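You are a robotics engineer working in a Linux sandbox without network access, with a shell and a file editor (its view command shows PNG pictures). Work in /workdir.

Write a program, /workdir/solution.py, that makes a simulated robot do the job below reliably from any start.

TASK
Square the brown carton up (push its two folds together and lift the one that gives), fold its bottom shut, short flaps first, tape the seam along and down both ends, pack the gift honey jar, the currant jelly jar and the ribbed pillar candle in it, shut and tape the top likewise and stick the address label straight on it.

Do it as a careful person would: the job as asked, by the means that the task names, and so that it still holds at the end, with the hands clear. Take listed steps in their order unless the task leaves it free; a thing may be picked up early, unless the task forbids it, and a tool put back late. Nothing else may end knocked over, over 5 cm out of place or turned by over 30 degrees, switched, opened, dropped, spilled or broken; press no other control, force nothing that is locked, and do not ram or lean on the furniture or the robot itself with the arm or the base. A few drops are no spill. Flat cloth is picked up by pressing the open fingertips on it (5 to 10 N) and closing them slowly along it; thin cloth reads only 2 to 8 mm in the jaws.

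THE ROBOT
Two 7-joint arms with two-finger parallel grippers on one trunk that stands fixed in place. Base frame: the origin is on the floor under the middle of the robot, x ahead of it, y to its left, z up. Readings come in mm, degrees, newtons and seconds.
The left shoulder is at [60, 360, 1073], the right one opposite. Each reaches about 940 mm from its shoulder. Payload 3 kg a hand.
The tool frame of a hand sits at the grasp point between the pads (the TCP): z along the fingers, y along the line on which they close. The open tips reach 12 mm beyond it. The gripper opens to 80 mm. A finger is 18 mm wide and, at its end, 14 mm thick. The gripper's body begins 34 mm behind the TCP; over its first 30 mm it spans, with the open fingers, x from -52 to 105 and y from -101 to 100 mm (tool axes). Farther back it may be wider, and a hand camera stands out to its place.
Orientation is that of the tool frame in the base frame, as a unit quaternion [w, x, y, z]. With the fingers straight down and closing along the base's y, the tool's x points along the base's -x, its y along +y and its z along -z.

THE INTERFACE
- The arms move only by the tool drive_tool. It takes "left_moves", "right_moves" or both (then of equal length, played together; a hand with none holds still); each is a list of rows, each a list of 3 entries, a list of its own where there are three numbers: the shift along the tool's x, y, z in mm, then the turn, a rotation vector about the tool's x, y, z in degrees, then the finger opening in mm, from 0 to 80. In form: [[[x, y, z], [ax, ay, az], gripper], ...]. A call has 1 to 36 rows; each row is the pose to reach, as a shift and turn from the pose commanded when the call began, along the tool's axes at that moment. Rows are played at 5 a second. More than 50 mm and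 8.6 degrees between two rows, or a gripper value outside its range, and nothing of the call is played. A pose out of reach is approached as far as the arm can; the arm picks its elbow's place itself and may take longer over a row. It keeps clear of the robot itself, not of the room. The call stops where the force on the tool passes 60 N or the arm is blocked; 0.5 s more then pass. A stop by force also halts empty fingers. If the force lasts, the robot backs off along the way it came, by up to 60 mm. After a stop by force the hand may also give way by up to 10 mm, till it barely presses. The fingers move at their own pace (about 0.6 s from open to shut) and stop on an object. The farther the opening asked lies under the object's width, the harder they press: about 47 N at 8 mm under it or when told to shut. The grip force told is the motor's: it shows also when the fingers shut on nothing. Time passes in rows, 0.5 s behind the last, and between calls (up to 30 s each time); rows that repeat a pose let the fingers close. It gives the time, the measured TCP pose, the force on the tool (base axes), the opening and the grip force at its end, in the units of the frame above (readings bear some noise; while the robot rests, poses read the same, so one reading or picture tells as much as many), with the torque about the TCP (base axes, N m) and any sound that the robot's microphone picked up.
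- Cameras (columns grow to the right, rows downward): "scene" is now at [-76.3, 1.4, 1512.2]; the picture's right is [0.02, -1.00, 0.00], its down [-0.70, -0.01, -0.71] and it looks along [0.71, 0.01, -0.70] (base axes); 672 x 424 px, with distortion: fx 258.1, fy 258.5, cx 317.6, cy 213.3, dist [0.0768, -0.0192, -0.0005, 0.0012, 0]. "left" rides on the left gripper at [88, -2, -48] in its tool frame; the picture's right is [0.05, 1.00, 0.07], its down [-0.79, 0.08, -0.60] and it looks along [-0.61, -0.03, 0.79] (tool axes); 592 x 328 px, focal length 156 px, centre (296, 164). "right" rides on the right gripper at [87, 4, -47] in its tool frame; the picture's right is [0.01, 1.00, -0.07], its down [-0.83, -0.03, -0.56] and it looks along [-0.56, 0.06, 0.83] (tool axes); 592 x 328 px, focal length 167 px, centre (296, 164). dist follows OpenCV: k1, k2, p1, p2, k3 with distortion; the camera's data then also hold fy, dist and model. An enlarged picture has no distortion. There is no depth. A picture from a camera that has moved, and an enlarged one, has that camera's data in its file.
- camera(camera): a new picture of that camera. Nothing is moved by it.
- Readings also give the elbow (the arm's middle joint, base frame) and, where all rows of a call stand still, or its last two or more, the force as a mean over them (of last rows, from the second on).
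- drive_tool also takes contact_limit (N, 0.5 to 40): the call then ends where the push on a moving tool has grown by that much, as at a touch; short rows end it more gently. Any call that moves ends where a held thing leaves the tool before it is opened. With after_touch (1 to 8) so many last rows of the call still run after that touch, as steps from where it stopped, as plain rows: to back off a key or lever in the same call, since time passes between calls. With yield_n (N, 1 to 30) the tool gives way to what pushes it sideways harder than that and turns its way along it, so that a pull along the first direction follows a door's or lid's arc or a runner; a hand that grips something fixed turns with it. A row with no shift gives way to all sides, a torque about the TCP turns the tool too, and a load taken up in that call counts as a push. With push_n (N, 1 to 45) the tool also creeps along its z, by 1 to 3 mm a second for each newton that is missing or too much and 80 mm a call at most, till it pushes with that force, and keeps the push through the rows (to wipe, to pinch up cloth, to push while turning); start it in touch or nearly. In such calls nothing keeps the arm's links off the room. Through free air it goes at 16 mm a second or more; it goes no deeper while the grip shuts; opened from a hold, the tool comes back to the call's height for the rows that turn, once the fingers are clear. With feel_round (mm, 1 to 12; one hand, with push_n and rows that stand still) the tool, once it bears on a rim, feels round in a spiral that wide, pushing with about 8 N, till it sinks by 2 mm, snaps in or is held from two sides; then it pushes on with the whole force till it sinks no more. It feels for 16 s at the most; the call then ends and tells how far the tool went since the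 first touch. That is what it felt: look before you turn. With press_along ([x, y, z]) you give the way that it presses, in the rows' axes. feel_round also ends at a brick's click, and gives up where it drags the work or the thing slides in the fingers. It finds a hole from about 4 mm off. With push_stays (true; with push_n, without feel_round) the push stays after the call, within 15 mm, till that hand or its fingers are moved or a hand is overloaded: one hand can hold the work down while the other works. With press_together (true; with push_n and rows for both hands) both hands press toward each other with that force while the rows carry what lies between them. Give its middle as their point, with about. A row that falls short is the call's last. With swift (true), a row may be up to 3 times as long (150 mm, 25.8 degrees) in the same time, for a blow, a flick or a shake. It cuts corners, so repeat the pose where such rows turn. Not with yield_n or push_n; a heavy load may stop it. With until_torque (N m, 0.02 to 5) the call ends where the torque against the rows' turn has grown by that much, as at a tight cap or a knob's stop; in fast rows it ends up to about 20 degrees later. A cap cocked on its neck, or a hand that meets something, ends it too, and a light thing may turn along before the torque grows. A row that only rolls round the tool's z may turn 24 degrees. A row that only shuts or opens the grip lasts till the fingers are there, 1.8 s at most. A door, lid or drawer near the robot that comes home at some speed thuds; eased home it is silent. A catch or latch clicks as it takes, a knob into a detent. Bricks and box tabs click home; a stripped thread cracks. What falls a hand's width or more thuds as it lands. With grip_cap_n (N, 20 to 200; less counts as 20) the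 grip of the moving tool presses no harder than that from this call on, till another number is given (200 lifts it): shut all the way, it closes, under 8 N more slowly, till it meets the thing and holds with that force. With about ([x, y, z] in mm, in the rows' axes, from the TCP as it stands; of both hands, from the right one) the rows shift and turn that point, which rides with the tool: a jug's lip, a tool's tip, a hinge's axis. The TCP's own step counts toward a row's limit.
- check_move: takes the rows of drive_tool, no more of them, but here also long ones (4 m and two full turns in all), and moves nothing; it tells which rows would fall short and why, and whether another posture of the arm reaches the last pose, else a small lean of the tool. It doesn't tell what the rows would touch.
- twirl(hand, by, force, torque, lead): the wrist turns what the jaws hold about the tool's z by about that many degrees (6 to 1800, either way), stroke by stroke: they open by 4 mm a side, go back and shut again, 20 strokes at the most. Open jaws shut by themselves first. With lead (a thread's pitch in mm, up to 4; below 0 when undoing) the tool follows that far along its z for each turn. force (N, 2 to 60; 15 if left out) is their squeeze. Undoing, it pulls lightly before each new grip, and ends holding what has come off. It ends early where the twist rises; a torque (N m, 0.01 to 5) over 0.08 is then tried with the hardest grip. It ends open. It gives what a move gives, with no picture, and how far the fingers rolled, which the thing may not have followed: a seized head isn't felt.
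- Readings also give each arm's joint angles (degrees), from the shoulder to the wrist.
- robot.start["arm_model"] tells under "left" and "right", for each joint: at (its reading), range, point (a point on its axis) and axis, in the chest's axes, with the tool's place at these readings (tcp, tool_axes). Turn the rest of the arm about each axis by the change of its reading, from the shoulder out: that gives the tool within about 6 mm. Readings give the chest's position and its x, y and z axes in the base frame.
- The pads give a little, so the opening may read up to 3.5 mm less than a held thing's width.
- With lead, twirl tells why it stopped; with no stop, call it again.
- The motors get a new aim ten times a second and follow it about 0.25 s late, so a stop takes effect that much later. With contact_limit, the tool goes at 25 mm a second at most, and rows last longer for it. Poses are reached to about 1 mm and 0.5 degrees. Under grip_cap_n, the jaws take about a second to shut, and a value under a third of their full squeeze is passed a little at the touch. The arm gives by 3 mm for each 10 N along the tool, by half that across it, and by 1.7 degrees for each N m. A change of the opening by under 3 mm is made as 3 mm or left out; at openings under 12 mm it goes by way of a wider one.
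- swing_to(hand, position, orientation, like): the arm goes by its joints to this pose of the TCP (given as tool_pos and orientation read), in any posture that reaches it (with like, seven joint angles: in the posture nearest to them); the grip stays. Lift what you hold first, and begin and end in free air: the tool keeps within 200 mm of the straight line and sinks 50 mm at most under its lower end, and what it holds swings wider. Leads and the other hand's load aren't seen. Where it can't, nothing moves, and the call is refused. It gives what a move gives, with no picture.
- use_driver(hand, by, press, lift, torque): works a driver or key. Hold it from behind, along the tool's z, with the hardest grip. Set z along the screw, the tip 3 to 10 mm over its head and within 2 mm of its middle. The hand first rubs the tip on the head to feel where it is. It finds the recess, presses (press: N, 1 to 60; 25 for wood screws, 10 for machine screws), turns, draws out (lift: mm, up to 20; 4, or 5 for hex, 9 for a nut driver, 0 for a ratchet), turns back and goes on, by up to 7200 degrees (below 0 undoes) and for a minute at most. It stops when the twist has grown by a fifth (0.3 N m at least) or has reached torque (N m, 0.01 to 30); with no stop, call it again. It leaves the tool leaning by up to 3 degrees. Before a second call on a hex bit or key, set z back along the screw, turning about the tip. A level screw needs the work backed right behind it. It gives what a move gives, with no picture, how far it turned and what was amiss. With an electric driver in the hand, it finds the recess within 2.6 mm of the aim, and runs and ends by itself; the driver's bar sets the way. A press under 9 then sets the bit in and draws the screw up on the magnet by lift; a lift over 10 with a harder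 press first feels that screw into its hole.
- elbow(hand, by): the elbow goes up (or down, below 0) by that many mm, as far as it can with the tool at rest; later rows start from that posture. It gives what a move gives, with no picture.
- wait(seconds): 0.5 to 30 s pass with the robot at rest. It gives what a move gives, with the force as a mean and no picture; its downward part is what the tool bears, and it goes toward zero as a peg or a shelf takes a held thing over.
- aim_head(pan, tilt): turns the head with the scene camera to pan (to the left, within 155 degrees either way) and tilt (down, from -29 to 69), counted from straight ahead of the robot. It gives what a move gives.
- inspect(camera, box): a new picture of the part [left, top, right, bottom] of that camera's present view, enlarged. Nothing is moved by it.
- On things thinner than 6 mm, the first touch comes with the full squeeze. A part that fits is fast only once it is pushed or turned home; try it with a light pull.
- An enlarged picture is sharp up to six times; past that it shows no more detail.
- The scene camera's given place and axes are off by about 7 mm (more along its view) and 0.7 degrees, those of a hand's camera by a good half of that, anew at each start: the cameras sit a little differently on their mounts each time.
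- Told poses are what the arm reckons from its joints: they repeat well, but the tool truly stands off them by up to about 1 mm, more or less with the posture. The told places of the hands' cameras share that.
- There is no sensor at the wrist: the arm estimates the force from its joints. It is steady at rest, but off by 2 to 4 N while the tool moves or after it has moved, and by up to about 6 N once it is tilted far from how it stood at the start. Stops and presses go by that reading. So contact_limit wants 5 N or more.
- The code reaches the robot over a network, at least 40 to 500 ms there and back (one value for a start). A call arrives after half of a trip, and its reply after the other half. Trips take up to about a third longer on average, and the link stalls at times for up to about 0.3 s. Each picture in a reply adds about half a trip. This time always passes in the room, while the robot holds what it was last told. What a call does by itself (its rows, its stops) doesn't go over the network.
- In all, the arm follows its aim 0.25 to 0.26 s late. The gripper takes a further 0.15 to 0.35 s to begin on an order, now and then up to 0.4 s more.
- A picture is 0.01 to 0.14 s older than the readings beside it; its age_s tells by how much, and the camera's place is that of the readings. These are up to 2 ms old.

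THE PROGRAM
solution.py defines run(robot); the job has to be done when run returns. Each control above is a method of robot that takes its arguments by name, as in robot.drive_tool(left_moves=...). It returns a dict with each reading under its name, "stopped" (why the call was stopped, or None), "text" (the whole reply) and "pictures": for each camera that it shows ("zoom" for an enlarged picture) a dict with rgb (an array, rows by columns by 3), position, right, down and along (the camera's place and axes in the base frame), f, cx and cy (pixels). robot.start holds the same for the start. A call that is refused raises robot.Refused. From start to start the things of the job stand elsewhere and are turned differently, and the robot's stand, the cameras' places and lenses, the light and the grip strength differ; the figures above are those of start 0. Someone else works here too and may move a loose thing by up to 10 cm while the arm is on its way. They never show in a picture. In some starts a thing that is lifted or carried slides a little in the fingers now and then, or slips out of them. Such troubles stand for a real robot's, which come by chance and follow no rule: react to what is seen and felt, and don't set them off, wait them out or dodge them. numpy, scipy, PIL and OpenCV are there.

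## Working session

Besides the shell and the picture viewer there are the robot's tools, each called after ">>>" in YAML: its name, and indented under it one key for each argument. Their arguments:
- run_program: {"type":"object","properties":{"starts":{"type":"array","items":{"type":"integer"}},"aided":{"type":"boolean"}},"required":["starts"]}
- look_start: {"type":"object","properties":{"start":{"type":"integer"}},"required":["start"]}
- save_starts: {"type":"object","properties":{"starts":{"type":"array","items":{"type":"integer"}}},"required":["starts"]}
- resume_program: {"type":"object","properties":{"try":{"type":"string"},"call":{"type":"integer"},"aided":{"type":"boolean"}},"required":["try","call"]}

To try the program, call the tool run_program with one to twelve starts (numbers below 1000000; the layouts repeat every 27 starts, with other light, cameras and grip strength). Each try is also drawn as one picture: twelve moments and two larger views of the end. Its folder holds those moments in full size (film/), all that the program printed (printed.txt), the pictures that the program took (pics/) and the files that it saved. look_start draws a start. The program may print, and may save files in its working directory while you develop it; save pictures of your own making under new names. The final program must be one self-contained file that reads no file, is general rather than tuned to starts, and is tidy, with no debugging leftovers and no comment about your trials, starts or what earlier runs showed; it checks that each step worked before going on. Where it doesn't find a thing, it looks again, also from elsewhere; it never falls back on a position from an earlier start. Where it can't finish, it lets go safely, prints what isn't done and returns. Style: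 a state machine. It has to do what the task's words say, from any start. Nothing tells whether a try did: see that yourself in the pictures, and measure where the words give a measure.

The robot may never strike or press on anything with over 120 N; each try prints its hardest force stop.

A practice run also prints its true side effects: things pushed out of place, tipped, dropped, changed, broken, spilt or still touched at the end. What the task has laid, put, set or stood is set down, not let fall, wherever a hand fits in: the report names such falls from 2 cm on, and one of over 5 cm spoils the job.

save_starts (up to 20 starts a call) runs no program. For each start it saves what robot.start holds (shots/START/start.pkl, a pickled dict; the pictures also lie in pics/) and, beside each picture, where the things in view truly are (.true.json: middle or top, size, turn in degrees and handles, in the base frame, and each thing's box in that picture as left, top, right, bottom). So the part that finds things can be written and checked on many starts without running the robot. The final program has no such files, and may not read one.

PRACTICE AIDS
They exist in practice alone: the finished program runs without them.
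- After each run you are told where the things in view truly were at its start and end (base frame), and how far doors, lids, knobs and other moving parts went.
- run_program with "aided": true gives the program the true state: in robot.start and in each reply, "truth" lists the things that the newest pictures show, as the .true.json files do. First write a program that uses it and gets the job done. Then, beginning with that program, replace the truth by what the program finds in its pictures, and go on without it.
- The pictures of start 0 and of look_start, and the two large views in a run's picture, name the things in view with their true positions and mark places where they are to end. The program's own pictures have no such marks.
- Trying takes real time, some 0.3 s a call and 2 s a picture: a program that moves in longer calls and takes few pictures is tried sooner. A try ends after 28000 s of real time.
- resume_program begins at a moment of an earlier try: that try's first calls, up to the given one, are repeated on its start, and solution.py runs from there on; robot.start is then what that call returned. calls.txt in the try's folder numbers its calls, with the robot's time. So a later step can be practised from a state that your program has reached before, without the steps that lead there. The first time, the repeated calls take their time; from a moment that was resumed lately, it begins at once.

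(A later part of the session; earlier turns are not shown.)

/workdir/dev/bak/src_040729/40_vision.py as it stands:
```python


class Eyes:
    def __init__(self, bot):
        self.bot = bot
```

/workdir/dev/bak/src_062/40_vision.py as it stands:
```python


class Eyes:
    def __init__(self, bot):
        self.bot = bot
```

View /tmp/m.png

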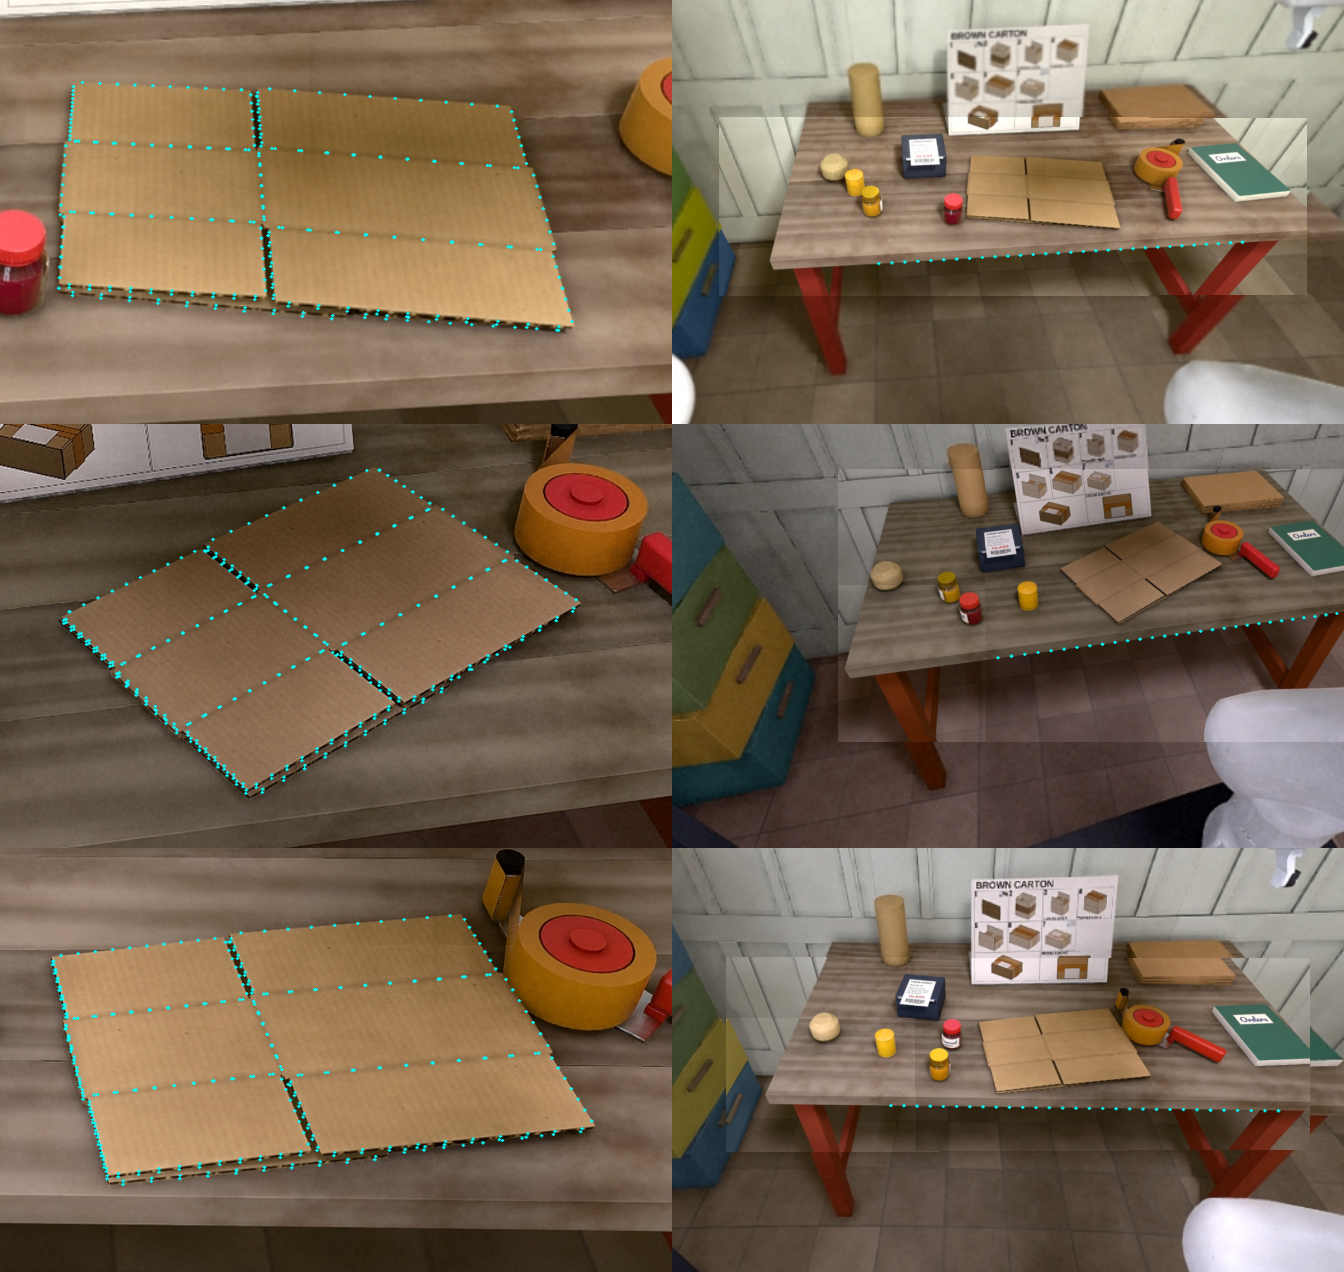

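```bash
cd /workdir/dev; ls; wc -l src/*.py; cat src/10_base.py src/20_arm.py
```

```text
aid.py
arm.py
b.py
bak
cam.py
common.py
e.py
harness.py
kin.py
last.sh
lay.py
ld.py
lib0.py
log.txt
mk.sh
mont.py
off.py
old_roll.py
reach1.py
reach2.py
src
sv.py
t1.py
t2.py
t3.py
t4.py
x.py
  113 src/10_base.py
   92 src/20_arm.py
  218 src/30_bot.py
   60 src/35_things.py
  198 src/40_vision.py
  188 src/45_eyes.py
  277 src/50_scripts.py
  141 src/55_tape.py
   33 src/57_label.py
  222 src/60_job.py
 1542 total
"""Sets a flat carton up, tapes its bottom, packs three goods, tapes its top and labels it.

The job is a state machine (class Job). Lengths are in mm, angles in degrees, forces in N,
places in the robot's base frame.
"""
import math
from dataclasses import dataclass, replace
from functools import cached_property
from itertools import permutations, product

import cv2
import numpy as np
from scipy import ndimage
from scipy.optimize import least_squares
from scipy.spatial.transform import Rotation

HANDS = ("left", "right")
X, Y, Z = np.eye(3)


class Trouble(Exception):
    """A step did not go as it should."""


# ---------------------------------------------------------------- geometry

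def vec(*values):
    return np.array(values, float)


def norm(v):
    return float(np.linalg.norm(v))


def unit(v):
    return np.asarray(v, float) / norm(v)


def sin(angle):
    return math.sin(math.radians(angle))


def cos(angle):
    return math.cos(math.radians(angle))


def heading(angle):
    """The level unit vector at this azimuth."""
    return vec(cos(angle), sin(angle), 0)


def azimuth(v):
    return math.degrees(math.atan2(v[1], v[0]))


def wrap(angle, period=360):
    return (angle + period / 2) % period - period / 2


def turn(axis, angle):
    return Rotation.from_rotvec(unit(axis) * angle, degrees=True).as_matrix()


def turn_between(a, b):
    """The rotation vector, in the axes of a, that turns a into b."""
    return Rotation.from_matrix(a.T @ b).as_rotvec(degrees=True)


def axes(z, x=None, y=None):
    """Tool axes with this z, and with x or y as near to the given one as can be."""
    z = unit(z)
    if x is None:
        x = np.cross(y, z)
    x = unit(x - z * (x @ z))
    return np.column_stack([x, np.cross(z, x), z])


def leaning(toward, angle):
    """The fingers' direction when the back of the hand leans toward a level direction."""
    return -Z * cos(angle) - toward * sin(angle)


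@dataclass(frozen=True, eq=False)
class Pose:
    """Place and axes of a hand's grasp point, and its finger opening."""
    p: np.ndarray
    R: np.ndarray
    gap: float

    @staticmethod
    def touching(point, R, spot, gap):
        """The pose that puts a spot of the hand, given in tool axes, on a point."""
        return Pose(point - R @ np.asarray(spot, float), R, gap)

    def by(self, shift):
        return replace(self, p=self.p + shift)

    def up(self, height):
        return self.by(Z * height)

    def jaws(self, gap):
        return replace(self, gap=gap)

    def turned(self, rotation, about):
        return Pose(about + rotation @ (self.p - about), rotation @ self.R, self.gap)

    def toward(self, other, share):
        step = Rotation.from_rotvec(turn_between(self.R, other.R) * share, degrees=True)
        return Pose(self.p + (other.p - self.p) * share, self.R @ step.as_matrix(), other.gap)

    def steps_to(self, other, length, angle):
        need = max(norm(other.p - self.p) / length, norm(turn_between(self.R, other.R)) / angle)
        return max(1, math.ceil(need - 1e-6))


# ---------------------------------------------------------------- arm postures

HAND_BALLS = np.array([[0, 0, -238, 52], [0, 0, -185, 50], [0, 0, -130, 48], [0, -68, -115, 26], [0, -72, -65, 32],
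                       [0, -25, -65, 34], [0, 25, -65, 34], [0, 72, -65, 32], [93, 0, -66, 24],
                       [50, 0, -90, 15], [0, 0, -15, 25]], float)
FOREARM_BALLS = np.array([[-310, 0, 60], [-235, 0, 60], [-180, 50, 50], [-125, 85, 32], [-65, 90, 34],
                          [0, 72, 60], [0, 0, 55]], float)
TRUNK_BALLS = np.array([[-40, 0, 800, 190], [-40, 0, 950, 190], [-40, 0, 1100, 190],
                        [-60, 0, 1300, 110], [-76, 0, 1480, 130]], float)
LIMB, LIMB_AND_WRIST = slice(0, 9), slice(0, 11)
AMPLE = 22


def clearance(a, b):
    """The least distance between two sets of balls (x, y, z, radius)."""
    apart = np.linalg.norm(a[..., :, None, :3] - b[..., None, :, :3], axis=-1)
    return (apart - a[..., :, None, 3] - b[..., None, :, 3]).min((-1, -2))


class Arm:
    """Kinematics of one arm, for many postures (rows of joint angles) at once."""

    def __init__(self, model, chest, chest_axes):
        to_base = np.array(chest_axes, float)
        self.at = np.array(model["at"], float)
        self.low, self.high = np.array(model["range"], float).T
        self.points = np.array(model["point"]) @ to_base + chest
        self.axes = np.array([unit(a) for a in model["axis"]]) @ to_base
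        self.tcp = np.array(model["tcp"]) @ to_base + chest
        tool = np.array(model["tool_axes"]) @ to_base
        self.tool = axes(tool[2], x=tool[0])
        self.skew = np.array([np.cross(np.eye(3), a) for a in self.axes])

    def forward(self, q):
        a = np.radians(q - self.at)[..., None, None]
        joints = np.eye(3) + np.sin(a) * self.skew + (1 - np.cos(a)) * (self.skew @ self.skew)
        R, t = np.broadcast_to(np.eye(3), (len(q), 3, 3)), np.zeros((len(q), 3))
        points, pins = [], []
        for i in range(7):
            points.append(R @ self.points[i] + t)
            pins.append(R @ self.axes[i])
            R = R @ joints[:, i]
            t = points[-1] - R @ self.points[i]
        return R @ self.tcp + t, R @ self.tool, np.stack(points, 1), np.stack(pins, 1)

    def solve(self, q, pose, rounds=3):
        """Goes to a pose by the least joint motion, as the robot's own control does."""
        for _ in range(rounds):
            p, R, points, pins = self.forward(q)
            twist = Rotation.from_matrix(pose.R @ R.transpose(0, 2, 1)).as_rotvec()
            miss = np.c_[pose.p - p, 300 * twist]
            J = np.concatenate([np.cross(pins, p[:, None] - points), 300 * pins], 2)
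            normal = J.transpose(0, 2, 1) @ J + 100 * np.eye(6)
            step = np.degrees(J @ np.linalg.solve(normal, miss[..., None]))[..., 0]
            step *= (20 / np.maximum(20, np.abs(step).max(1)))[:, None]
            q = np.clip(q + step, self.low, self.high)
        return q, np.linalg.norm(miss, axis=1)

    def postures(self, pose, near):
        """Many postures that reach a pose; the first comes from the posture near."""
        q = self.at + np.random.default_rng(0).normal(0, 1, (70, 7)) * [50, 35, 60, 25, 80, 35, 80]
        q, miss = self.solve(np.clip(np.vstack([near, q]), self.low + 5, self.high - 5), pose, 30)
        return q[miss < 1]

    def balls(self, q):
        """Balls that cover elbow, forearm and hand."""
        shape = q.shape[:-1]
        p, R, points, pins = self.forward(q.reshape(-1, 7))
        elbow, wrist = points[:, 3], points[:, 5]
        outward = pins[:, 4] * np.sign(((wrist - elbow) * pins[:, 4]).sum(1, keepdims=True))
        centres = [elbow + pins[:, 3] * aside for aside in (-50, 50)]
        centres += [wrist + outward * along + pins[:, 5] * aside for along, aside, _ in FOREARM_BALLS]
        centres += [p + R @ ball[:3] for ball in HAND_BALLS]
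        radii = np.broadcast_to(np.r_[60, 60, FOREARM_BALLS[:, 2], HAND_BALLS[:, 3]], (len(p), len(centres)))
        return np.dstack([np.stack(centres, 1), radii]).reshape(*shape, -1, 4)

    def follow(self, q, path, floor):
        """Joint tracks along a path, and how far each stays from limits, trunk and table."""
        track, margin = [q], np.full(len(q), np.inf)
        for a, b in zip(path[:1] + path, path):
            count = a.steps_to(b, 35, 9)
            for i in range(1, count + 1):
                q, miss = self.solve(q, a.toward(b, i / count))
                spare = np.minimum(np.minimum(q - self.low, self.high - q).min(1), q[:, 3] - 28)
                margin = np.minimum(margin, np.where(miss > 3, -miss, spare))
            track.append(q)
        track = np.stack(track[1:], 1)
        limb = self.balls(track)[:, :, LIMB]
        room = np.minimum(clearance(limb, TRUNK_BALLS), (limb[..., 2] - limb[..., 3]).min(2) - floor)
        return track, np.minimum(margin, room.min(1) / 2)
```

```bash
cd /workdir/dev; cat src/30_bot.py src/35_things.py
```

```text
# ---------------------------------------------------------------- moving the robot

PARKED = {"left": Pose(vec(400, 450, 1300), axes(-Z, y=Y), 80),
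          "right": Pose(vec(400, -450, 1300), axes(-Z, y=Y), 80)}


@dataclass
class Plan:
    """Paths for one or both hands, and the postures to begin them in."""
    margin: float
    paths: dict
    postures: dict
    choice: int


class Bot:
    """Drives the hands through poses of the base frame."""

    def __init__(self, robot):
        self.robot = robot
        self.now = dict(robot.start)
        self.arms = {}
        self.aim = {}
        self.floor = 800.0
        for hand in HANDS:
            self.arms[hand] = Arm(robot.start["arm_model"][hand], np.array(self.now["chest position"]),
                                  self.now["chest axes"])
            self.aim[hand] = self.pose(hand)
        self.home = {hand: self.joints(hand) for hand in HANDS}

    def call(self, name, **arguments):
        try:
            reply = getattr(self.robot, name)(**arguments)
        except self.robot.Refused as refusal:
            raise Trouble(f"the robot refused {name}: {refusal}") from None
        self.now.update(reply)
        return reply

    def pose(self, hand):
        w, x, y, z = self.now[hand + "_orientation"]
        return Pose(vec(*self.now[hand + "_tool_pos"]), Rotation.from_quat([x, y, z, w]).as_matrix(),
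                    float(np.clip(self.gap(hand), 0, 80)))

    def gap(self, hand):
        return self.now[hand + "_finger_gap"]

    def force(self, hand):
        return vec(*self.now[hand + "_force"])

    def joints(self, hand):
        return vec(*self.now[hand + "_joint angles"])

    def settle(self, hand):
        """Takes the hand to be where it is measured; true while it bears on nothing."""
        self.aim[hand] = self.pose(hand).jaws(self.aim[hand].gap)

    def move(self, step=40.0, angle=7.5, hold=0, **arguments):
        """Plays the paths given as left= and right= together. Tells whether a touch ended them."""
        paths = {hand: arguments.pop(hand) for hand in HANDS if hand in arguments}
        rows = {hand: [self.aim[hand]] for hand in paths}
        for i in range(max(len(path) for path in paths.values())):
            legs = {hand: (rows[hand][-1], path[min(i, len(path) - 1)]) for hand, path in paths.items()}
            count = max(a.steps_to(b, step, angle) for a, b in legs.values())
            for hand, (a, b) in legs.items():
                rows[hand] += [a.toward(b, k / count) for k in range(1, count + 1)]
        rows = {hand: poses[1:] + poses[-1:] * hold for hand, poses in rows.items()}
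        while any(rows.values()):
            count = min(36, *(len(poses) for poses in rows.values()))
            while any(self._turned_far(hand, poses[:count]) for hand, poses in rows.items()):
                count -= 1
            if self._play({hand: poses[:count] for hand, poses in rows.items()}, arguments):
                return True
            rows = {hand: poses[count:] for hand, poses in rows.items()}
        return False

    def _turned_far(self, hand, poses):
        return any(norm(turn_between(self.aim[hand].R, pose.R)) > 160 for pose in poses)

    def _play(self, rows, options):
        moves = {}
        for hand, poses in rows.items():
            start = self.aim[hand]
            moves[hand + "_moves"] = [[(start.R.T @ (pose.p - start.p)).tolist(),
                                       turn_between(start.R, pose.R).tolist(), float(pose.gap)]
                                      for pose in poses]
        stopped = self.call("drive_tool", **moves, **options)["stopped"]
        for hand, poses in rows.items():
            self.aim[hand] = poses[-1]
        short = [hand for hand in rows if self.pose(hand).steps_to(self.aim[hand], 25, 9) > 1]
        if stopped or short:
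            for hand in HANDS if stopped else rows:
                self.settle(hand)
        if short and not stopped:
            raise Trouble(f"the {short[0]} hand fell short")
        if stopped and "as much as was asked" not in stopped:
            raise Trouble(stopped)
        return bool(stopped)

    def go(self, hand, *path, **options):
        return self.move(**{hand: list(path)}, **options)

    def both(self, pairs, **options):
        """Plays pairs (left pose, right pose), in which None holds still."""
        paths = {}
        for hand, poses in zip(HANDS, zip(*pairs)):
            if any(poses):
                last = self.aim[hand]
                paths[hand] = [last := pose or last for pose in poses]
        return self.move(**paths, **options)

    def gently(self, pairs, limit=26):
        """Plays pairs slowly, and gives up where a hand meets more resistance than limit."""
        if self.both(pairs, step=10, hold=2, contact_limit=limit):
            raise Trouble("a hand met something in its way")

    def shift(self, hand, by, **options):
        return self.go(hand, self.aim[hand].by(by), **options)

    def jaws(self, hand, gap, **options):
        self.go(hand, self.aim[hand].jaws(gap), hold=4, **options)

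    def touch(self, hand, by, limit=5):
        """Feels its way along a shift till it touches something. Tells whether it did."""
        return self.shift(hand, by, step=3, contact_limit=limit)

    def bear(self, hand, push):
        """Presses down on what the hand already touches, till it does so with this force."""
        for _ in range(5):
            missing = push - self.force(hand)[2]
            if abs(missing) < 4:
                return
            self.shift(hand, -Z * np.clip(0.35 * missing, -4, 6), step=3, hold=2)
        raise Trouble(f"the {hand} hand finds nothing firm to press on")

    def aloft(self, hand, pose):
        """A pose above this one, nearer to the shoulder and clear of the other hand, from where the arm can swing."""
        shoulder = self.arms[hand].points[1]
        out = (pose.p - shoulder) * vec(1, 1, 0)
        p = pose.p - out * max(0.0, 1 - 580 / norm(out))
        y = max(p[1], 120) if hand == "left" else min(p[1], -230)
        return replace(pose, p=vec(p[0], y, max(p[2], self.floor + 270)))

    def plan(self, choices, staying=(), loads=None):
        """The best of several ways {hand: path}, whose paths run side by side.

        The hands named in staying keep their posture; loads holds balls that ride on a hand.
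        """
        best = Plan(-np.inf, {}, {}, -1)
        for choice, paths in enumerate(choices):
            paths = {hand: [self.aim[hand] if hand in staying else self.aloft(hand, path[0])] + path
                     for hand, path in paths.items()}
            tried = {hand: self._candidates(hand, path, hand in staying, (loads or {}).get(hand))
                     for hand, path in paths.items()}
            if any(len(margin) == 0 for _, margin, _, _ in tried.values()):
                continue
            if len(tried) == 1:
                (hand, (postures, margin, effort, _)), = tried.items()
                i = np.argmax(margin - effort)
                plan = Plan(margin[i], paths, {hand: postures[i]}, choice)
            else:
                (ql, ml, el, bl), (qr, mr, er, br) = tried["left"], tried["right"]
                apart = np.minimum(clearance(bl[:, None, :, LIMB_AND_WRIST], br[None]),
                                   clearance(bl[:, None], br[None, :, :, LIMB_AND_WRIST]))
                margin = np.minimum(np.minimum(ml[:, None], mr[None]), (apart.min(2) - 2) / 2)
                score = margin + 0.2 * (ml[:, None] + mr[None]) - el[:, None] - er[None]
                i, j = np.unravel_index(np.argmax(score), score.shape)
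                plan = Plan(margin[i, j], paths, {"left": ql[i], "right": qr[j]}, choice)
            if plan.margin > best.margin + 1:
                best = plan
            if best.margin >= 0.75 * AMPLE:
                break
        return best

    def _candidates(self, hand, path, stays, load):
        arm, q = self.arms[hand], self.joints(hand)
        postures = q[None] if stays else arm.postures(path[0], q)
        if len(postures) == 0:
            return postures, [], [], []
        track, margin = arm.follow(postures, path, self.floor)
        margin = np.minimum(margin, AMPLE)
        effort = np.abs(postures - q) @ vec(1, 1, 1, 1, 1, 1, 0.3) / 80
        keep = np.argsort(effort - margin)[:14]
        balls = arm.balls(track[keep])
        if load is not None:
            riding = np.array([np.c_[pose.p + load[:, :3] @ pose.R.T, load[:, 3]] for pose in path])
            balls = np.concatenate([balls, np.broadcast_to(riding, (len(keep), *riding.shape))], 2)
        return postures[keep], margin[keep], effort[keep], balls

    def swing(self, hand, pose, posture):
        """Goes by the joints to a pose high in free air."""
        if abs(pose.gap - self.aim[hand].gap) > 2:
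            self.go(hand, self.aim[hand].jaws(pose.gap))
        x, y, z, w = Rotation.from_matrix(pose.R).as_quat().tolist()
        reply = self.call("swing_to", hand=hand, position=pose.p.tolist(), orientation=[w, x, y, z],
                          like=posture.tolist())
        self.settle(hand)
        if reply["stopped"]:
            raise Trouble(reply["stopped"])

    def begin(self, scripts, staying=(), loads=None):
        """Picks the script that the arms can follow best, takes its postures, and gives it."""
        plan = self.plan([lanes(script) for script in scripts], staying, loads)
        if plan.margin < 0:
            raise Trouble("the arms cannot reach the work")
        for hand, path in plan.paths.items():
            if hand not in staying:
                self.swing(hand, path[0], plan.postures[hand])
        return scripts[plan.choice]

    def park(self, *hands):
        """Takes the hands up from the work, and then out of the head camera's view."""
        hands = [hand for hand in hands or HANDS if norm(self.aim[hand].p - PARKED[hand].p) > 20]
        if hands:
            self.move(**{hand: [self.aloft(hand, self.aim[hand])] for hand in hands})
        for hand in hands:
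            self.swing(hand, PARKED[hand].jaws(self.aim[hand].gap), self.home[hand])


# ---------------------------------------------------------------- the things of the job

CARD = 3.7
HALF_LENGTH, HALF_WIDTH = 113.6, 83.0
SHORT_HINGE, LONG_HINGE = (110.0, 44.0), (79.6, 48.0)
FLAP = 82.0
LID = 51.5
ON_FLAPS, ON_BOTTOM = 128.5, 50.5
FINGER_END, FINGER_HALF_WIDTH, FINGER_THICKNESS = 12.0, 9.0, 14.0
SPREAD = -72.0
WALLS = NEAR, FAR, LEFT, RIGHT = (-1, 0), (1, 0), (0, 1), (0, -1)


@dataclass(frozen=True, eq=False)
class Box:
    """The carton: the middle of its walls, the way its seam runs (u, away from the robot), its corner angle."""
    c: np.ndarray
    yaw: float
    corner: float = 90.0

    @property
    def u(self):
        return heading(self.yaw)

    @property
    def v(self):
        return heading(self.yaw + 90)

    def at(self, along=0.0, across=0.0, up=0.0):
        return self.c + self.u * along + heading(self.yaw + self.corner) * across + Z * up

    def out(self, side):
        """The outward normal of a wall."""
        return side[0] * heading(self.yaw + self.corner - 90) + side[1] * self.v

    def on_flap(self, side, angle, reach, face=CARD, aside=0.0):
        """A point of a wall's upper flap, when that is folded inward by angle; face is 0 on its inside."""
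        if side[0]:
            hinge = self.at(side[0] * SHORT_HINGE[0], aside, SHORT_HINGE[1])
        else:
            hinge = self.at(aside, side[1] * LONG_HINGE[0], LONG_HINGE[1])
        out = self.out(side)
        return hinge + (Z * cos(angle) - out * sin(angle)) * reach + (out * cos(angle) + Z * sin(angle)) * face


@dataclass(frozen=True)
class Good:
    """A thing to pack: the radius and height of its round top, and the height at which it is gripped."""
    name: str
    radius: float
    top: float
    grip: float


GOODS = CANDLE, HONEY, JELLY = (Good("pillar candle", 23.5, 56, 56), Good("honey jar", 22, 70, 66),
                                Good("jelly jar", 22, 70, 66))
LABEL_HALF_LENGTH, LABEL_HALF_WIDTH, LABEL_HEIGHT = 57.0, 38.0, 75.5
GUN_HUB, GUN_HANDLE = (37, 8, 53), (-88, -18, 29)
```

```bash
cd /workdir/dev; cat src/40_vision.py src/45_eyes.py
```

```text
# ---------------------------------------------------------------- pictures

class View:
    """An enlarged picture, with its camera's place put right by a mount error (turn and shift in its own axes)."""

    def __init__(self, picture, mount):
        told = np.column_stack([picture["right"], picture["down"], picture["along"]])
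        self.picture = picture
        self.axes = told @ Rotation.from_rotvec(mount[:3], degrees=True).as_matrix()
        self.eye = vec(*picture["position"]) + told @ mount[3:]
        self.focal, self.centre = picture["f"], vec(picture["cx"] - 0.5, picture["cy"] - 0.5)

    @cached_property
    def logs(self):
        """Logarithms of the colours: their differences do not depend on the light."""
        return np.log(cv2.GaussianBlur(np.float32(self.picture["rgb"]), (0, 0), 0.7) + 10)

    def pixel(self, points):
        seen = (points - self.eye) @ self.axes
        return seen[..., :2] / np.maximum(seen[..., 2:], 1) * self.focal + self.centre

    def shows(self, points):
        pixels = self.pixel(points)
        return ((pixels > 1) & (pixels < np.array(self.logs.shape[1::-1]) - 2)).all(-1)

    def at_pixels(self, pixels):
        where = [pixels[..., 1], pixels[..., 0]]
        return np.stack([ndimage.map_coordinates(self.logs[..., i], where, order=1, mode="nearest") for i in range(3)], -1)

    def colour(self, points):
        return self.at_pixels(self.pixel(points))

    def onto(self, points, height):
        """Moves points along their lines of sight to this height."""
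        sight = points - self.eye
        return self.eye + sight * (height - self.eye[2]) / sight[..., 2:]


def grid(middle, half, step):
    """Level points around a middle, as an array of rows (x) by columns (y)."""
    x, y = (np.arange(-h, h + step / 2, step) for h in np.broadcast_to(half, 2))
    return middle + x[:, None, None] * X + y[None, :, None] * Y


def ring(angles):
    return np.array([heading(angle) for angle in angles])


def contrast(a, b, faint=0.08):
    """How clearly two colours differ, from 0 to 1."""
    step = np.linalg.norm(a - b, axis=-1) ** 2
    return step / (step + faint ** 2)


def is_red(colour):
    r, g, b = np.moveaxis(colour, -1, 0)
    return (r - g > 0.62) & (g - b < 0.5)


def is_yellow(colour):
    r, g, b = np.moveaxis(colour, -1, 0)
    return (g - b > 0.75) & (r - g < 0.4 * (g - b))


def patches(mask, points, least):
    """The points of each connected patch of a mask, the largest first."""
    labels, count = ndimage.label(mask)
    sizes = np.bincount(labels.ravel())
    return [points[labels == i] for i in sorted(range(1, count + 1), key=lambda i: -sizes[i]) if sizes[i] >= least]


def rectangle(points):
    """Middle, direction, length and width of the least rectangle around level points."""
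    (x, y), (a, b), angle = cv2.minAreaRect(np.float32(points[:, :2]))
    return vec(x, y, points[0, 2]), wrap(angle if a > b else angle + 90, 180), max(a, b), min(a, b)


def finger_pixels(view, pose, doubt):
    """Where the ends of a hand's white fingers are, and the pixels that show them."""
    def marks(side, spots):
        return np.array([pose.p + pose.R @ vec(FINGER_HALF_WIDTH, side * (pose.gap / 2 + y), z) for y, z in spots])

    heights = (-4, -1, 2, 5, 8)
    pairs = [((10.2, z), (7.6, z)) for z in heights] + [((12.6, z), (15.4, z)) for z in heights]
    pairs += [((y, 9.2), (y, 12.2)) for y in (10.4, 11, 11.6, 12.2)]

    def match(side, shifts):
        inner, outer = (view.at_pixels(view.pixel(marks(side, spots)) + shifts[:, None]).min(-1) for spots in zip(*pairs))
        return np.tanh(0.6 * (inner - outer)).mean(1)

    scale = view.focal / ((pose.p - view.eye) @ view.axes[:, 2])
    shifts = grid(np.zeros(3), doubt, doubt / 45).reshape(-1, 3)[:, :2] * scale
    common = shifts[np.argmax(match(1, shifts) + match(-1, shifts))]
    shifts = common + grid(np.zeros(3), 5, 0.2).reshape(-1, 3)[:, :2] * scale
    sightings = []
    for side in (1, -1):
        score, end = match(side, shifts), marks(side, [(11.4, 6)])[0]
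        if score.max() > 0.25:
            sightings.append((end, view.pixel(end) + shifts[score.argmax()]))
    return sightings


def round_tops(view, places, radius, coloured):
    """Those of the places that are the middle of a plain coloured disc, with their scores, the clearest first."""
    places = places.reshape(-1, 3)
    spokes = ring(range(0, 360, 12))
    places = places[coloured(view.colour(places[:, None] + spokes[::6] * radius * 0.6)).all(1) & view.shows(places)]
    inside = view.colour(places[:, None] + spokes * radius * 0.75)
    plain = 1 - contrast(inside, np.median(inside, 1, keepdims=True), 0.3).mean(1)
    rim = contrast(*(view.colour(places[:, None] + spokes * (radius + off)) for off in (-1.3, 1.3)), 0.2)
    away = (places - view.eye)[:, :2] @ spokes[:, :2].T
    score, found = plain * (rim * np.where(away > 0, 1.4, 0.6)).mean(1), []
    for i in np.argsort(-score)[:(score > 0.45).sum()]:
        if all(norm(places[i] - other) > 1.8 * radius for other, _ in found):
            found.append((places[i], score[i]))
    return found


def neck(view, top):
    """How much the colour changes down the side under a round top: much on a jar, little on a candle."""
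    sides = top + ring(azimuth(view.eye - top) + np.arange(-60, 61, 15)) * 22
    colour = view.colour(sides[:, None] - np.arange(5, 27)[:, None] * Z)
    return np.sort(np.linalg.norm(np.ptp(colour, axis=1), axis=1))[:3].mean()


# ---------------------------------------------------------------- fitting the carton to a picture

def slabs(box, upper, lower):
    """Walls and flaps of an upright carton, each as a corner and three edges; upper and lower are flap angles."""
    parts = []
    for wall, up, down in zip(WALLS, upper, lower):
        half, rim = (LONG_HINGE[0], SHORT_HINGE[1]) if wall[0] else (SHORT_HINGE[0], LONG_HINGE[1])
        for angle, length, width, mirror in ((0, -2 * rim, half, 1), (up, FLAP - 1, half - 3, 1), (down, FLAP - 1, half - 3, -1)):
            spots = ((0, 0, -width), (length, 0, -width), (0, 0, width), (0, CARD, -width))
            corner, *ends = ((box.on_flap(wall, angle, *spot) - box.c) * vec(1, 1, mirror) for spot in spots)
            parts.append([box.c + corner, *(end - corner for end in ends)])
    return np.array(parts)


def lying_slabs(box):
    """The same of a carton that lies on a long wall, whose middle is box.c."""
    tube = Box(heading(box.corner) * LONG_HINGE[0] + Y * CARD, 0, box.corner)
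    parts = slabs(tube, [0] * 4, [0] * 4) @ np.array([box.u, Z, -box.v])
    parts[:, 0] += box.c
    return parts


EDGE_MARKS = np.array([[(1, t, end, face), (0, 1, 0, 0)] for t in np.linspace(0.08, 0.92, 7) for end in (0, 1) for face in (0, 1)]
                      + [[(1, end, t, face), (0, 0, 1, 0)] for t in np.linspace(0.05, 0.95, 10) for end in (0, 1) for face in (0, 1)])


def hidden(points, eye, parts, balls):
    """Which points lie behind slabs or balls."""
    sight = eye - points
    sight /= np.linalg.norm(sight, axis=1, keepdims=True)
    to_slab = np.linalg.inv(parts[:, 1:])
    start, way = (points - parts[:, :1]) @ to_slab, sight @ to_slab + 1e-12
    low, high = -start / way, (1 - start) / way
    inside = np.maximum(low, high).min(2) - np.maximum(np.minimum(low, high).max(2), 0)
    aside = np.linalg.norm(np.cross(balls[:, None, :3] - points, sight), axis=2)
    return (inside > 0.3).any(0) | (aside < balls[:, 3:]).any(0)


def fit_slabs(view, shape, guess, doubt, balls):
    """The figures near guess for which the edges of shape(figures) lie on edges of the picture, and how well they do."""
    def marks(figures):
        return np.einsum("mek,skx->esmx", EDGE_MARKS, shape(figures)).reshape(2, -1, 3)

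    random, span = np.random.default_rng(0), np.arange(-70, 70.1, 0.5)
    figures, spread = vec(*guess), np.diag(doubt) ** 2
    for blur in (5, 2.5, 1.2, 0.6):
        points, along = marks(figures)
        shown = ~hidden(points, view.eye, shape(figures), balls) & view.shows(points)
        if shown.sum() < 60:
            return figures, 0.0
        pixels = view.pixel(points[shown])
        along = view.pixel(points[shown] + 0.01 * along[shown]) - pixels
        along /= np.linalg.norm(along, axis=1, keepdims=True)
        normal = along[:, ::-1] * (1, -1)
        lines = pixels[:, None] + span[:, None] * normal[:, None]
        colours = np.mean([view.at_pixels(lines + along[:, None] * off) for off in (-3, 0, 3)], 0)
        edge = contrast(np.roll(colours, 2, 1), np.roll(colours, -2, 1), 0.15)
        edge[:, :3] = edge[:, -3:] = 0
        edge = np.sqrt(edge) * (edge == ndimage.maximum_filter1d(edge, 3, 1))
        fading = -0.5 * (np.arange(-6 * blur // 1, 6 * blur + 1) / (2 * blur)) ** 2
        near_edge = np.exp(ndimage.grey_dilation(np.log(edge + 1e-3), structure=fading[None]))
        slopes = np.array([((view.pixel(marks(figures + 0.1 * step)[0][shown]) - pixels) * normal).sum(1) / 0.1
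                           for step in np.eye(len(figures))])
        start = figures
        for _ in range(4):
            tries = random.multivariate_normal(figures, spread, 1500)
            columns = np.clip(np.rint(2 * (tries - start) @ slopes).astype(int) + len(span) // 2, 0, len(span) - 1)
            score = near_edge[np.arange(len(pixels)), columns].mean(1)
            best = tries[np.argsort(0.001 * (((tries - guess) / doubt) ** 2).sum(1) - score)[:60]]
            figures, spread = best[:20].mean(0), 1.3 * np.cov(best.T) + np.diag(doubt) ** 2 * (0.01 * blur) ** 2
    return figures, float(score.max())


# ---------------------------------------------------------------- finding things

BENCH, BENCH_HALF = vec(720, -170, 0), (270, 720)
TABLE_TOP = 32.0
MOUNT_DOUBT = vec(0.7, 0.7, 0.7, 6, 6, 9)


class Eyes:
    """Finds the things of the job. Each finder raises Trouble where it does not see its thing."""

    def __init__(self, bot):
        self.bot = bot
        self.mounts = {camera: np.zeros(6) for camera in ("scene", *HANDS)}
        self.lenses = {camera: {**bot.now["pictures"][camera], "rgb": None} for camera in self.mounts}
        self.sizes = {camera: vec(*bot.now["pictures"][camera]["rgb"].shape[1::-1]) for camera in self.mounts}
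        self.held_at = {hand: bot.pose(hand) for hand in HANDS}
        self.table = 750.0

    def look(self, middle, half, camera="scene", height=0.0):
        """An enlarged picture of the room around a point."""
        corners = middle + np.array(list(product((-1, 1), repeat=3))) * (*np.broadcast_to(half, 2), height)
        if camera in HANDS:
            now, then = self.bot.pose(camera), self.held_at[camera]
            corners = then.p + (corners - now.p) @ now.R @ then.R.T
        size = self.sizes[camera]
        pixels = np.clip(View(self.lenses[camera], self.mounts[camera]).pixel(corners), 0, size)
        extent = size * np.clip(((np.ptp(pixels, axis=0) + 8) / size).max(), 1 / 6, 1)
        low = np.clip((pixels.min(0) + pixels.max(0) - extent) / 2, 0, size - extent)
        reply = self.bot.call("inspect", camera=camera, box=[int(edge) for edge in (*low, *(low + extent))])
        return View(reply["pictures"]["zoom"], self.mounts[camera])

    def overview(self):
        return self.look(BENCH + Z * self.table, BENCH_HALF)

    def sight_fingers(self, camera, hand):
        pose = self.bot.pose(hand)
        view = self.look(pose.p, 100 if camera == "scene" else (12, 55), camera, 15)
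        return [(view.picture, *seen) for seen in finger_pixels(view, pose, 45 if camera == "scene" else 14)]

    def calibrate(self, camera, sightings):
        """Finds how a camera truly sits, from where it saw fingers. Tells how many of the sightings agree."""
        def misses(mount):
            views = [View(picture, mount) for picture, _, _ in sightings]
            return np.concatenate([(view.pixel(point) - pixel) * norm(point - view.eye) / view.focal / 0.6
                                   for view, (_, point, pixel) in zip(views, sightings)] + [mount / MOUNT_DOUBT])

        found = least_squares(misses, np.zeros(6), loss="soft_l1", f_scale=2)
        self.mounts[camera] = found.x
        return int((np.abs(found.fun[:-6]).reshape(-1, 2).max(1) < 5).sum())

    def arm_balls(self):
        return np.vstack([self.bot.arms[hand].balls(self.bot.joints(hand)) for hand in HANDS])

    def flat_carton(self, view):
        """Roughly where the flat carton lies: the best oblong of its size that is warmer in colour than its surround."""
        points = grid(BENCH + Z * (self.table + 8), (330, 720), 4)
        colour = view.colour(points)
        warmth = np.float32(1.5 * colour[..., 0] - colour[..., 2])
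        rise = np.stack(np.gradient(cv2.GaussianBlur(warmth, (0, 0), 1.5)), -1)
        best = (0.25, None)
        for yaw in range(-180, 0, 3):
            box, sides = Box(np.zeros(3), yaw), []
            for out, along, reach, length in ((box.u, box.v, 188, 125), (box.v, box.u, 128, 185)):
                for sign in (1, -1):
                    line = np.zeros((121, 121), np.float32)
                    ends = [tuple(int(round(c)) for c in 60 + (sign * out * reach + along * end)[1::-1] / 4) for end in (-length, length)]
                    cv2.line(line, *ends, 1)
                    sides.append(cv2.filter2D(np.tanh(-sign * rise @ out[:2] / 0.05), -1, line / line.sum()))
            score = (np.mean(sides, 0) + np.min(sides, 0)) / 2 * (np.abs(points[..., 0] - BENCH[0]) < 200)
            if score.max() > best[0]:
                best = (score.max(), Box(points.reshape(-1, 3)[score.argmax()] - box.u * 80 - Z * 8, yaw, 2))
        if best[1] is None:
            raise Trouble("the flat carton is not to be seen")
        return best[1]

    def lying_carton(self, guess, doubt=(10, 10, 2, 0.1)):
        def box(figures):
            return Box(vec(*figures[:2], self.table), *figures[2:])

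        view = self.look(guess.at(80 * cos(guess.corner)) + Z * 80 * sin(guess.corner), (190, 215), height=50 * sin(guess.corner))
        figures, fit = fit_slabs(view, lambda figures: lying_slabs(box(figures)), (*guess.c[:2], guess.yaw, guess.corner),
                                 doubt, self.arm_balls())
        if fit < 0.3:
            raise Trouble("the carton does not lie where it should")
        return box(figures)

    def upright_carton(self, guess, flaps, doubts):
        """The carton and the angles of its upper flaps, which are expected near flaps."""
        def box(figures):
            return Box(vec(*figures[:2], guess.c[2]), *figures[2:4])

        lower = [0 if guess.c[2] > self.table + 100 else 90] * 4
        view = self.look(guess.at(up=20 - 20 * cos(lower[0])), (150, 200), height=100)
        figures, fit = fit_slabs(view, lambda figures: slabs(box(figures), figures[4:], lower),
                                 (*guess.c[:2], guess.yaw, guess.corner, *flaps), (9, 9, 2.5, 2, *doubts), self.arm_balls())
        if fit < 0.3:
            raise Trouble("the carton does not stand where it should")
        return box(figures), figures[4:]

    def table_edge(self, view, flat):
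        """The table's front edge, as a Box on it whose u points over the table."""
        under = flat.at(80) - vec(100, 0, TABLE_TOP)
        depths, edges = np.arange(0, -200, -2.0), []
        for yaw in np.arange(-20, 20.1, 0.5):
            edge = Box(under, yaw)
            colour = view.colour(under + depths[:, None, None] * edge.u + np.arange(-450, 450, 10)[:, None] * edge.v)
            darkening = np.median((colour[:-3] - colour[3:]).mean(2), 1)
            edges.append((darkening.max(), Box(edge.at(depths[darkening.argmax()] - 3, 0, TABLE_TOP), yaw)))
        darkening, edge = max(edges, key=lambda found: found[0])
        if darkening < 0.1:
            raise Trouble("the table's edge is not to be seen")
        return edge

    def label(self, view):
        """The address label on its feeder: a light oblong of its size with a dark surround."""
        def oblongs(view, points, level, area):
            light = ndimage.binary_fill_holes(view.colour(points).min(-1) > level)
            for patch in patches(light, points, 7000 / area):
                middle, yaw, length, width = rectangle(patch)
                if abs(length / 2 - LABEL_HALF_LENGTH) < 6 and abs(width / 2 - LABEL_HALF_WIDTH) < 5:
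                    yield Box(middle, yaw)

        def rim(view, label, wider):
            return np.median(np.exp(view.colour(np.array([
                label.at(along, side * (LABEL_HALF_WIDTH + wider)) for side in (-1, 1) for along in range(-50, 51, 10)])).min(-1)))

        points = grid(BENCH + vec(60, 0, self.table + LABEL_HEIGHT), BENCH_HALF, 2)
        for level in np.arange(4.0, 5.3, 0.2):
            for rough in oblongs(view, points, level, 4):
                if rim(view, rough, -5) > 1.7 * rim(view, rough, 10):
                    close = self.look(rough.c, 90)
                    level = math.log((rim(close, rough, -4) + rim(close, rough, 10)) / 2)
                    for label in oblongs(close, grid(rough.c, 85, 0.5), level, 0.25):
                        return label
        raise Trouble("the address label is not to be seen")

    def gun(self, view, middle=BENCH, half=BENCH_HALF):
        """The tape gun, by its red hub and handle; u runs from the handle to the roller."""
        def pairs(view, middle, half, step):
            points = grid(vec(*middle[:2], self.table + GUN_HUB[2]), half, step)
            red = ndimage.binary_opening(is_red(view.colour(points)), iterations=round(5 / step))
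            parts = [rectangle(patch) for patch in patches(red, points, 2000 / step ** 2)]
            for (hub, _, across, narrow), (handle, _, length, _) in permutations(parts, 2):
                way = hub - view.onto(handle, self.table + GUN_HANDLE[2])
                if 60 < narrow <= across < 90 and 115 < length < 180 and abs(norm(way) - norm(stem)) < 15:
                    yaw = azimuth(way) - azimuth(stem)
                    yield Box(hub - turn(Z, yaw) @ GUN_HUB, yaw)

        stem = np.subtract(GUN_HUB, GUN_HANDLE)
        for rough in pairs(view, middle, half, 2.5):
            for gun in pairs(self.look(rough.at(-35, 0, 40), 140), rough.at(-35), 170, 1):
                return gun
        raise Trouble("the tape gun is not to be seen")

    def top(self, view, good, middle, half):
        """The tops that may be this good's within half of a middle, with their scores."""
        coloured, found = is_red if good is JELLY else is_yellow, []
        for rough, _ in round_tops(view, grid(vec(*middle[:2], middle[2] + good.top), half, 2), good.radius, coloured):
            found += round_tops(view, grid(rough, 2, 0.5), good.radius, coloured)
        return sorted(found, key=lambda top: -top[1])

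    def goods(self, view, middle, half, wanted):
        """Where the wanted goods stand on the table, within half of a middle."""
        yellow = [good for good in (CANDLE, HONEY) if good in wanted]
        tops = sorted((top for top, _ in self.top(view, HONEY, middle, half)[:len(yellow)]), key=lambda top: neck(view, top))
        rough = dict(zip(yellow, tops)) if len(tops) == len(yellow) else {}
        rough.update((JELLY, top) for top, _ in self.top(view, JELLY, middle, half)[:1])
        places = {}
        for good in wanted:
            tops = good in rough and self.top(view, good, view.onto(rough[good], self.table + good.top) - Z * good.top, 6)
            if not tops:
                raise Trouble(f"the {good.name} is not to be seen")
            places[good] = tops[0][0] - Z * good.top
        return places

    def bare_places(self, view, edge, start):
        """Places with bare table all round: nothing there crosses the grain, which runs along the edge."""
        step = 3
        across = (start - edge.c) @ edge.v + np.arange(0, 700, step)
        points = edge.c + np.arange(6, 330, step)[:, None, None] * edge.u + across[:, None] * edge.v
        colour = view.colour(points)
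        bare = (np.linalg.norm(np.roll(colour, 1, 1) - np.roll(colour, -1, 1), axis=2) < 0.17) & view.shows(points)
        room = ndimage.distance_transform_edt(np.pad(bare, 1))[1:-1, 1:-1] * step
        pieces, _ = ndimage.label(room > 12)
        on_table = np.isin(pieces, pieces[:, :300 // step]) & (room > 42)
        return points[::4, ::4][on_table[::4, ::4]]
```

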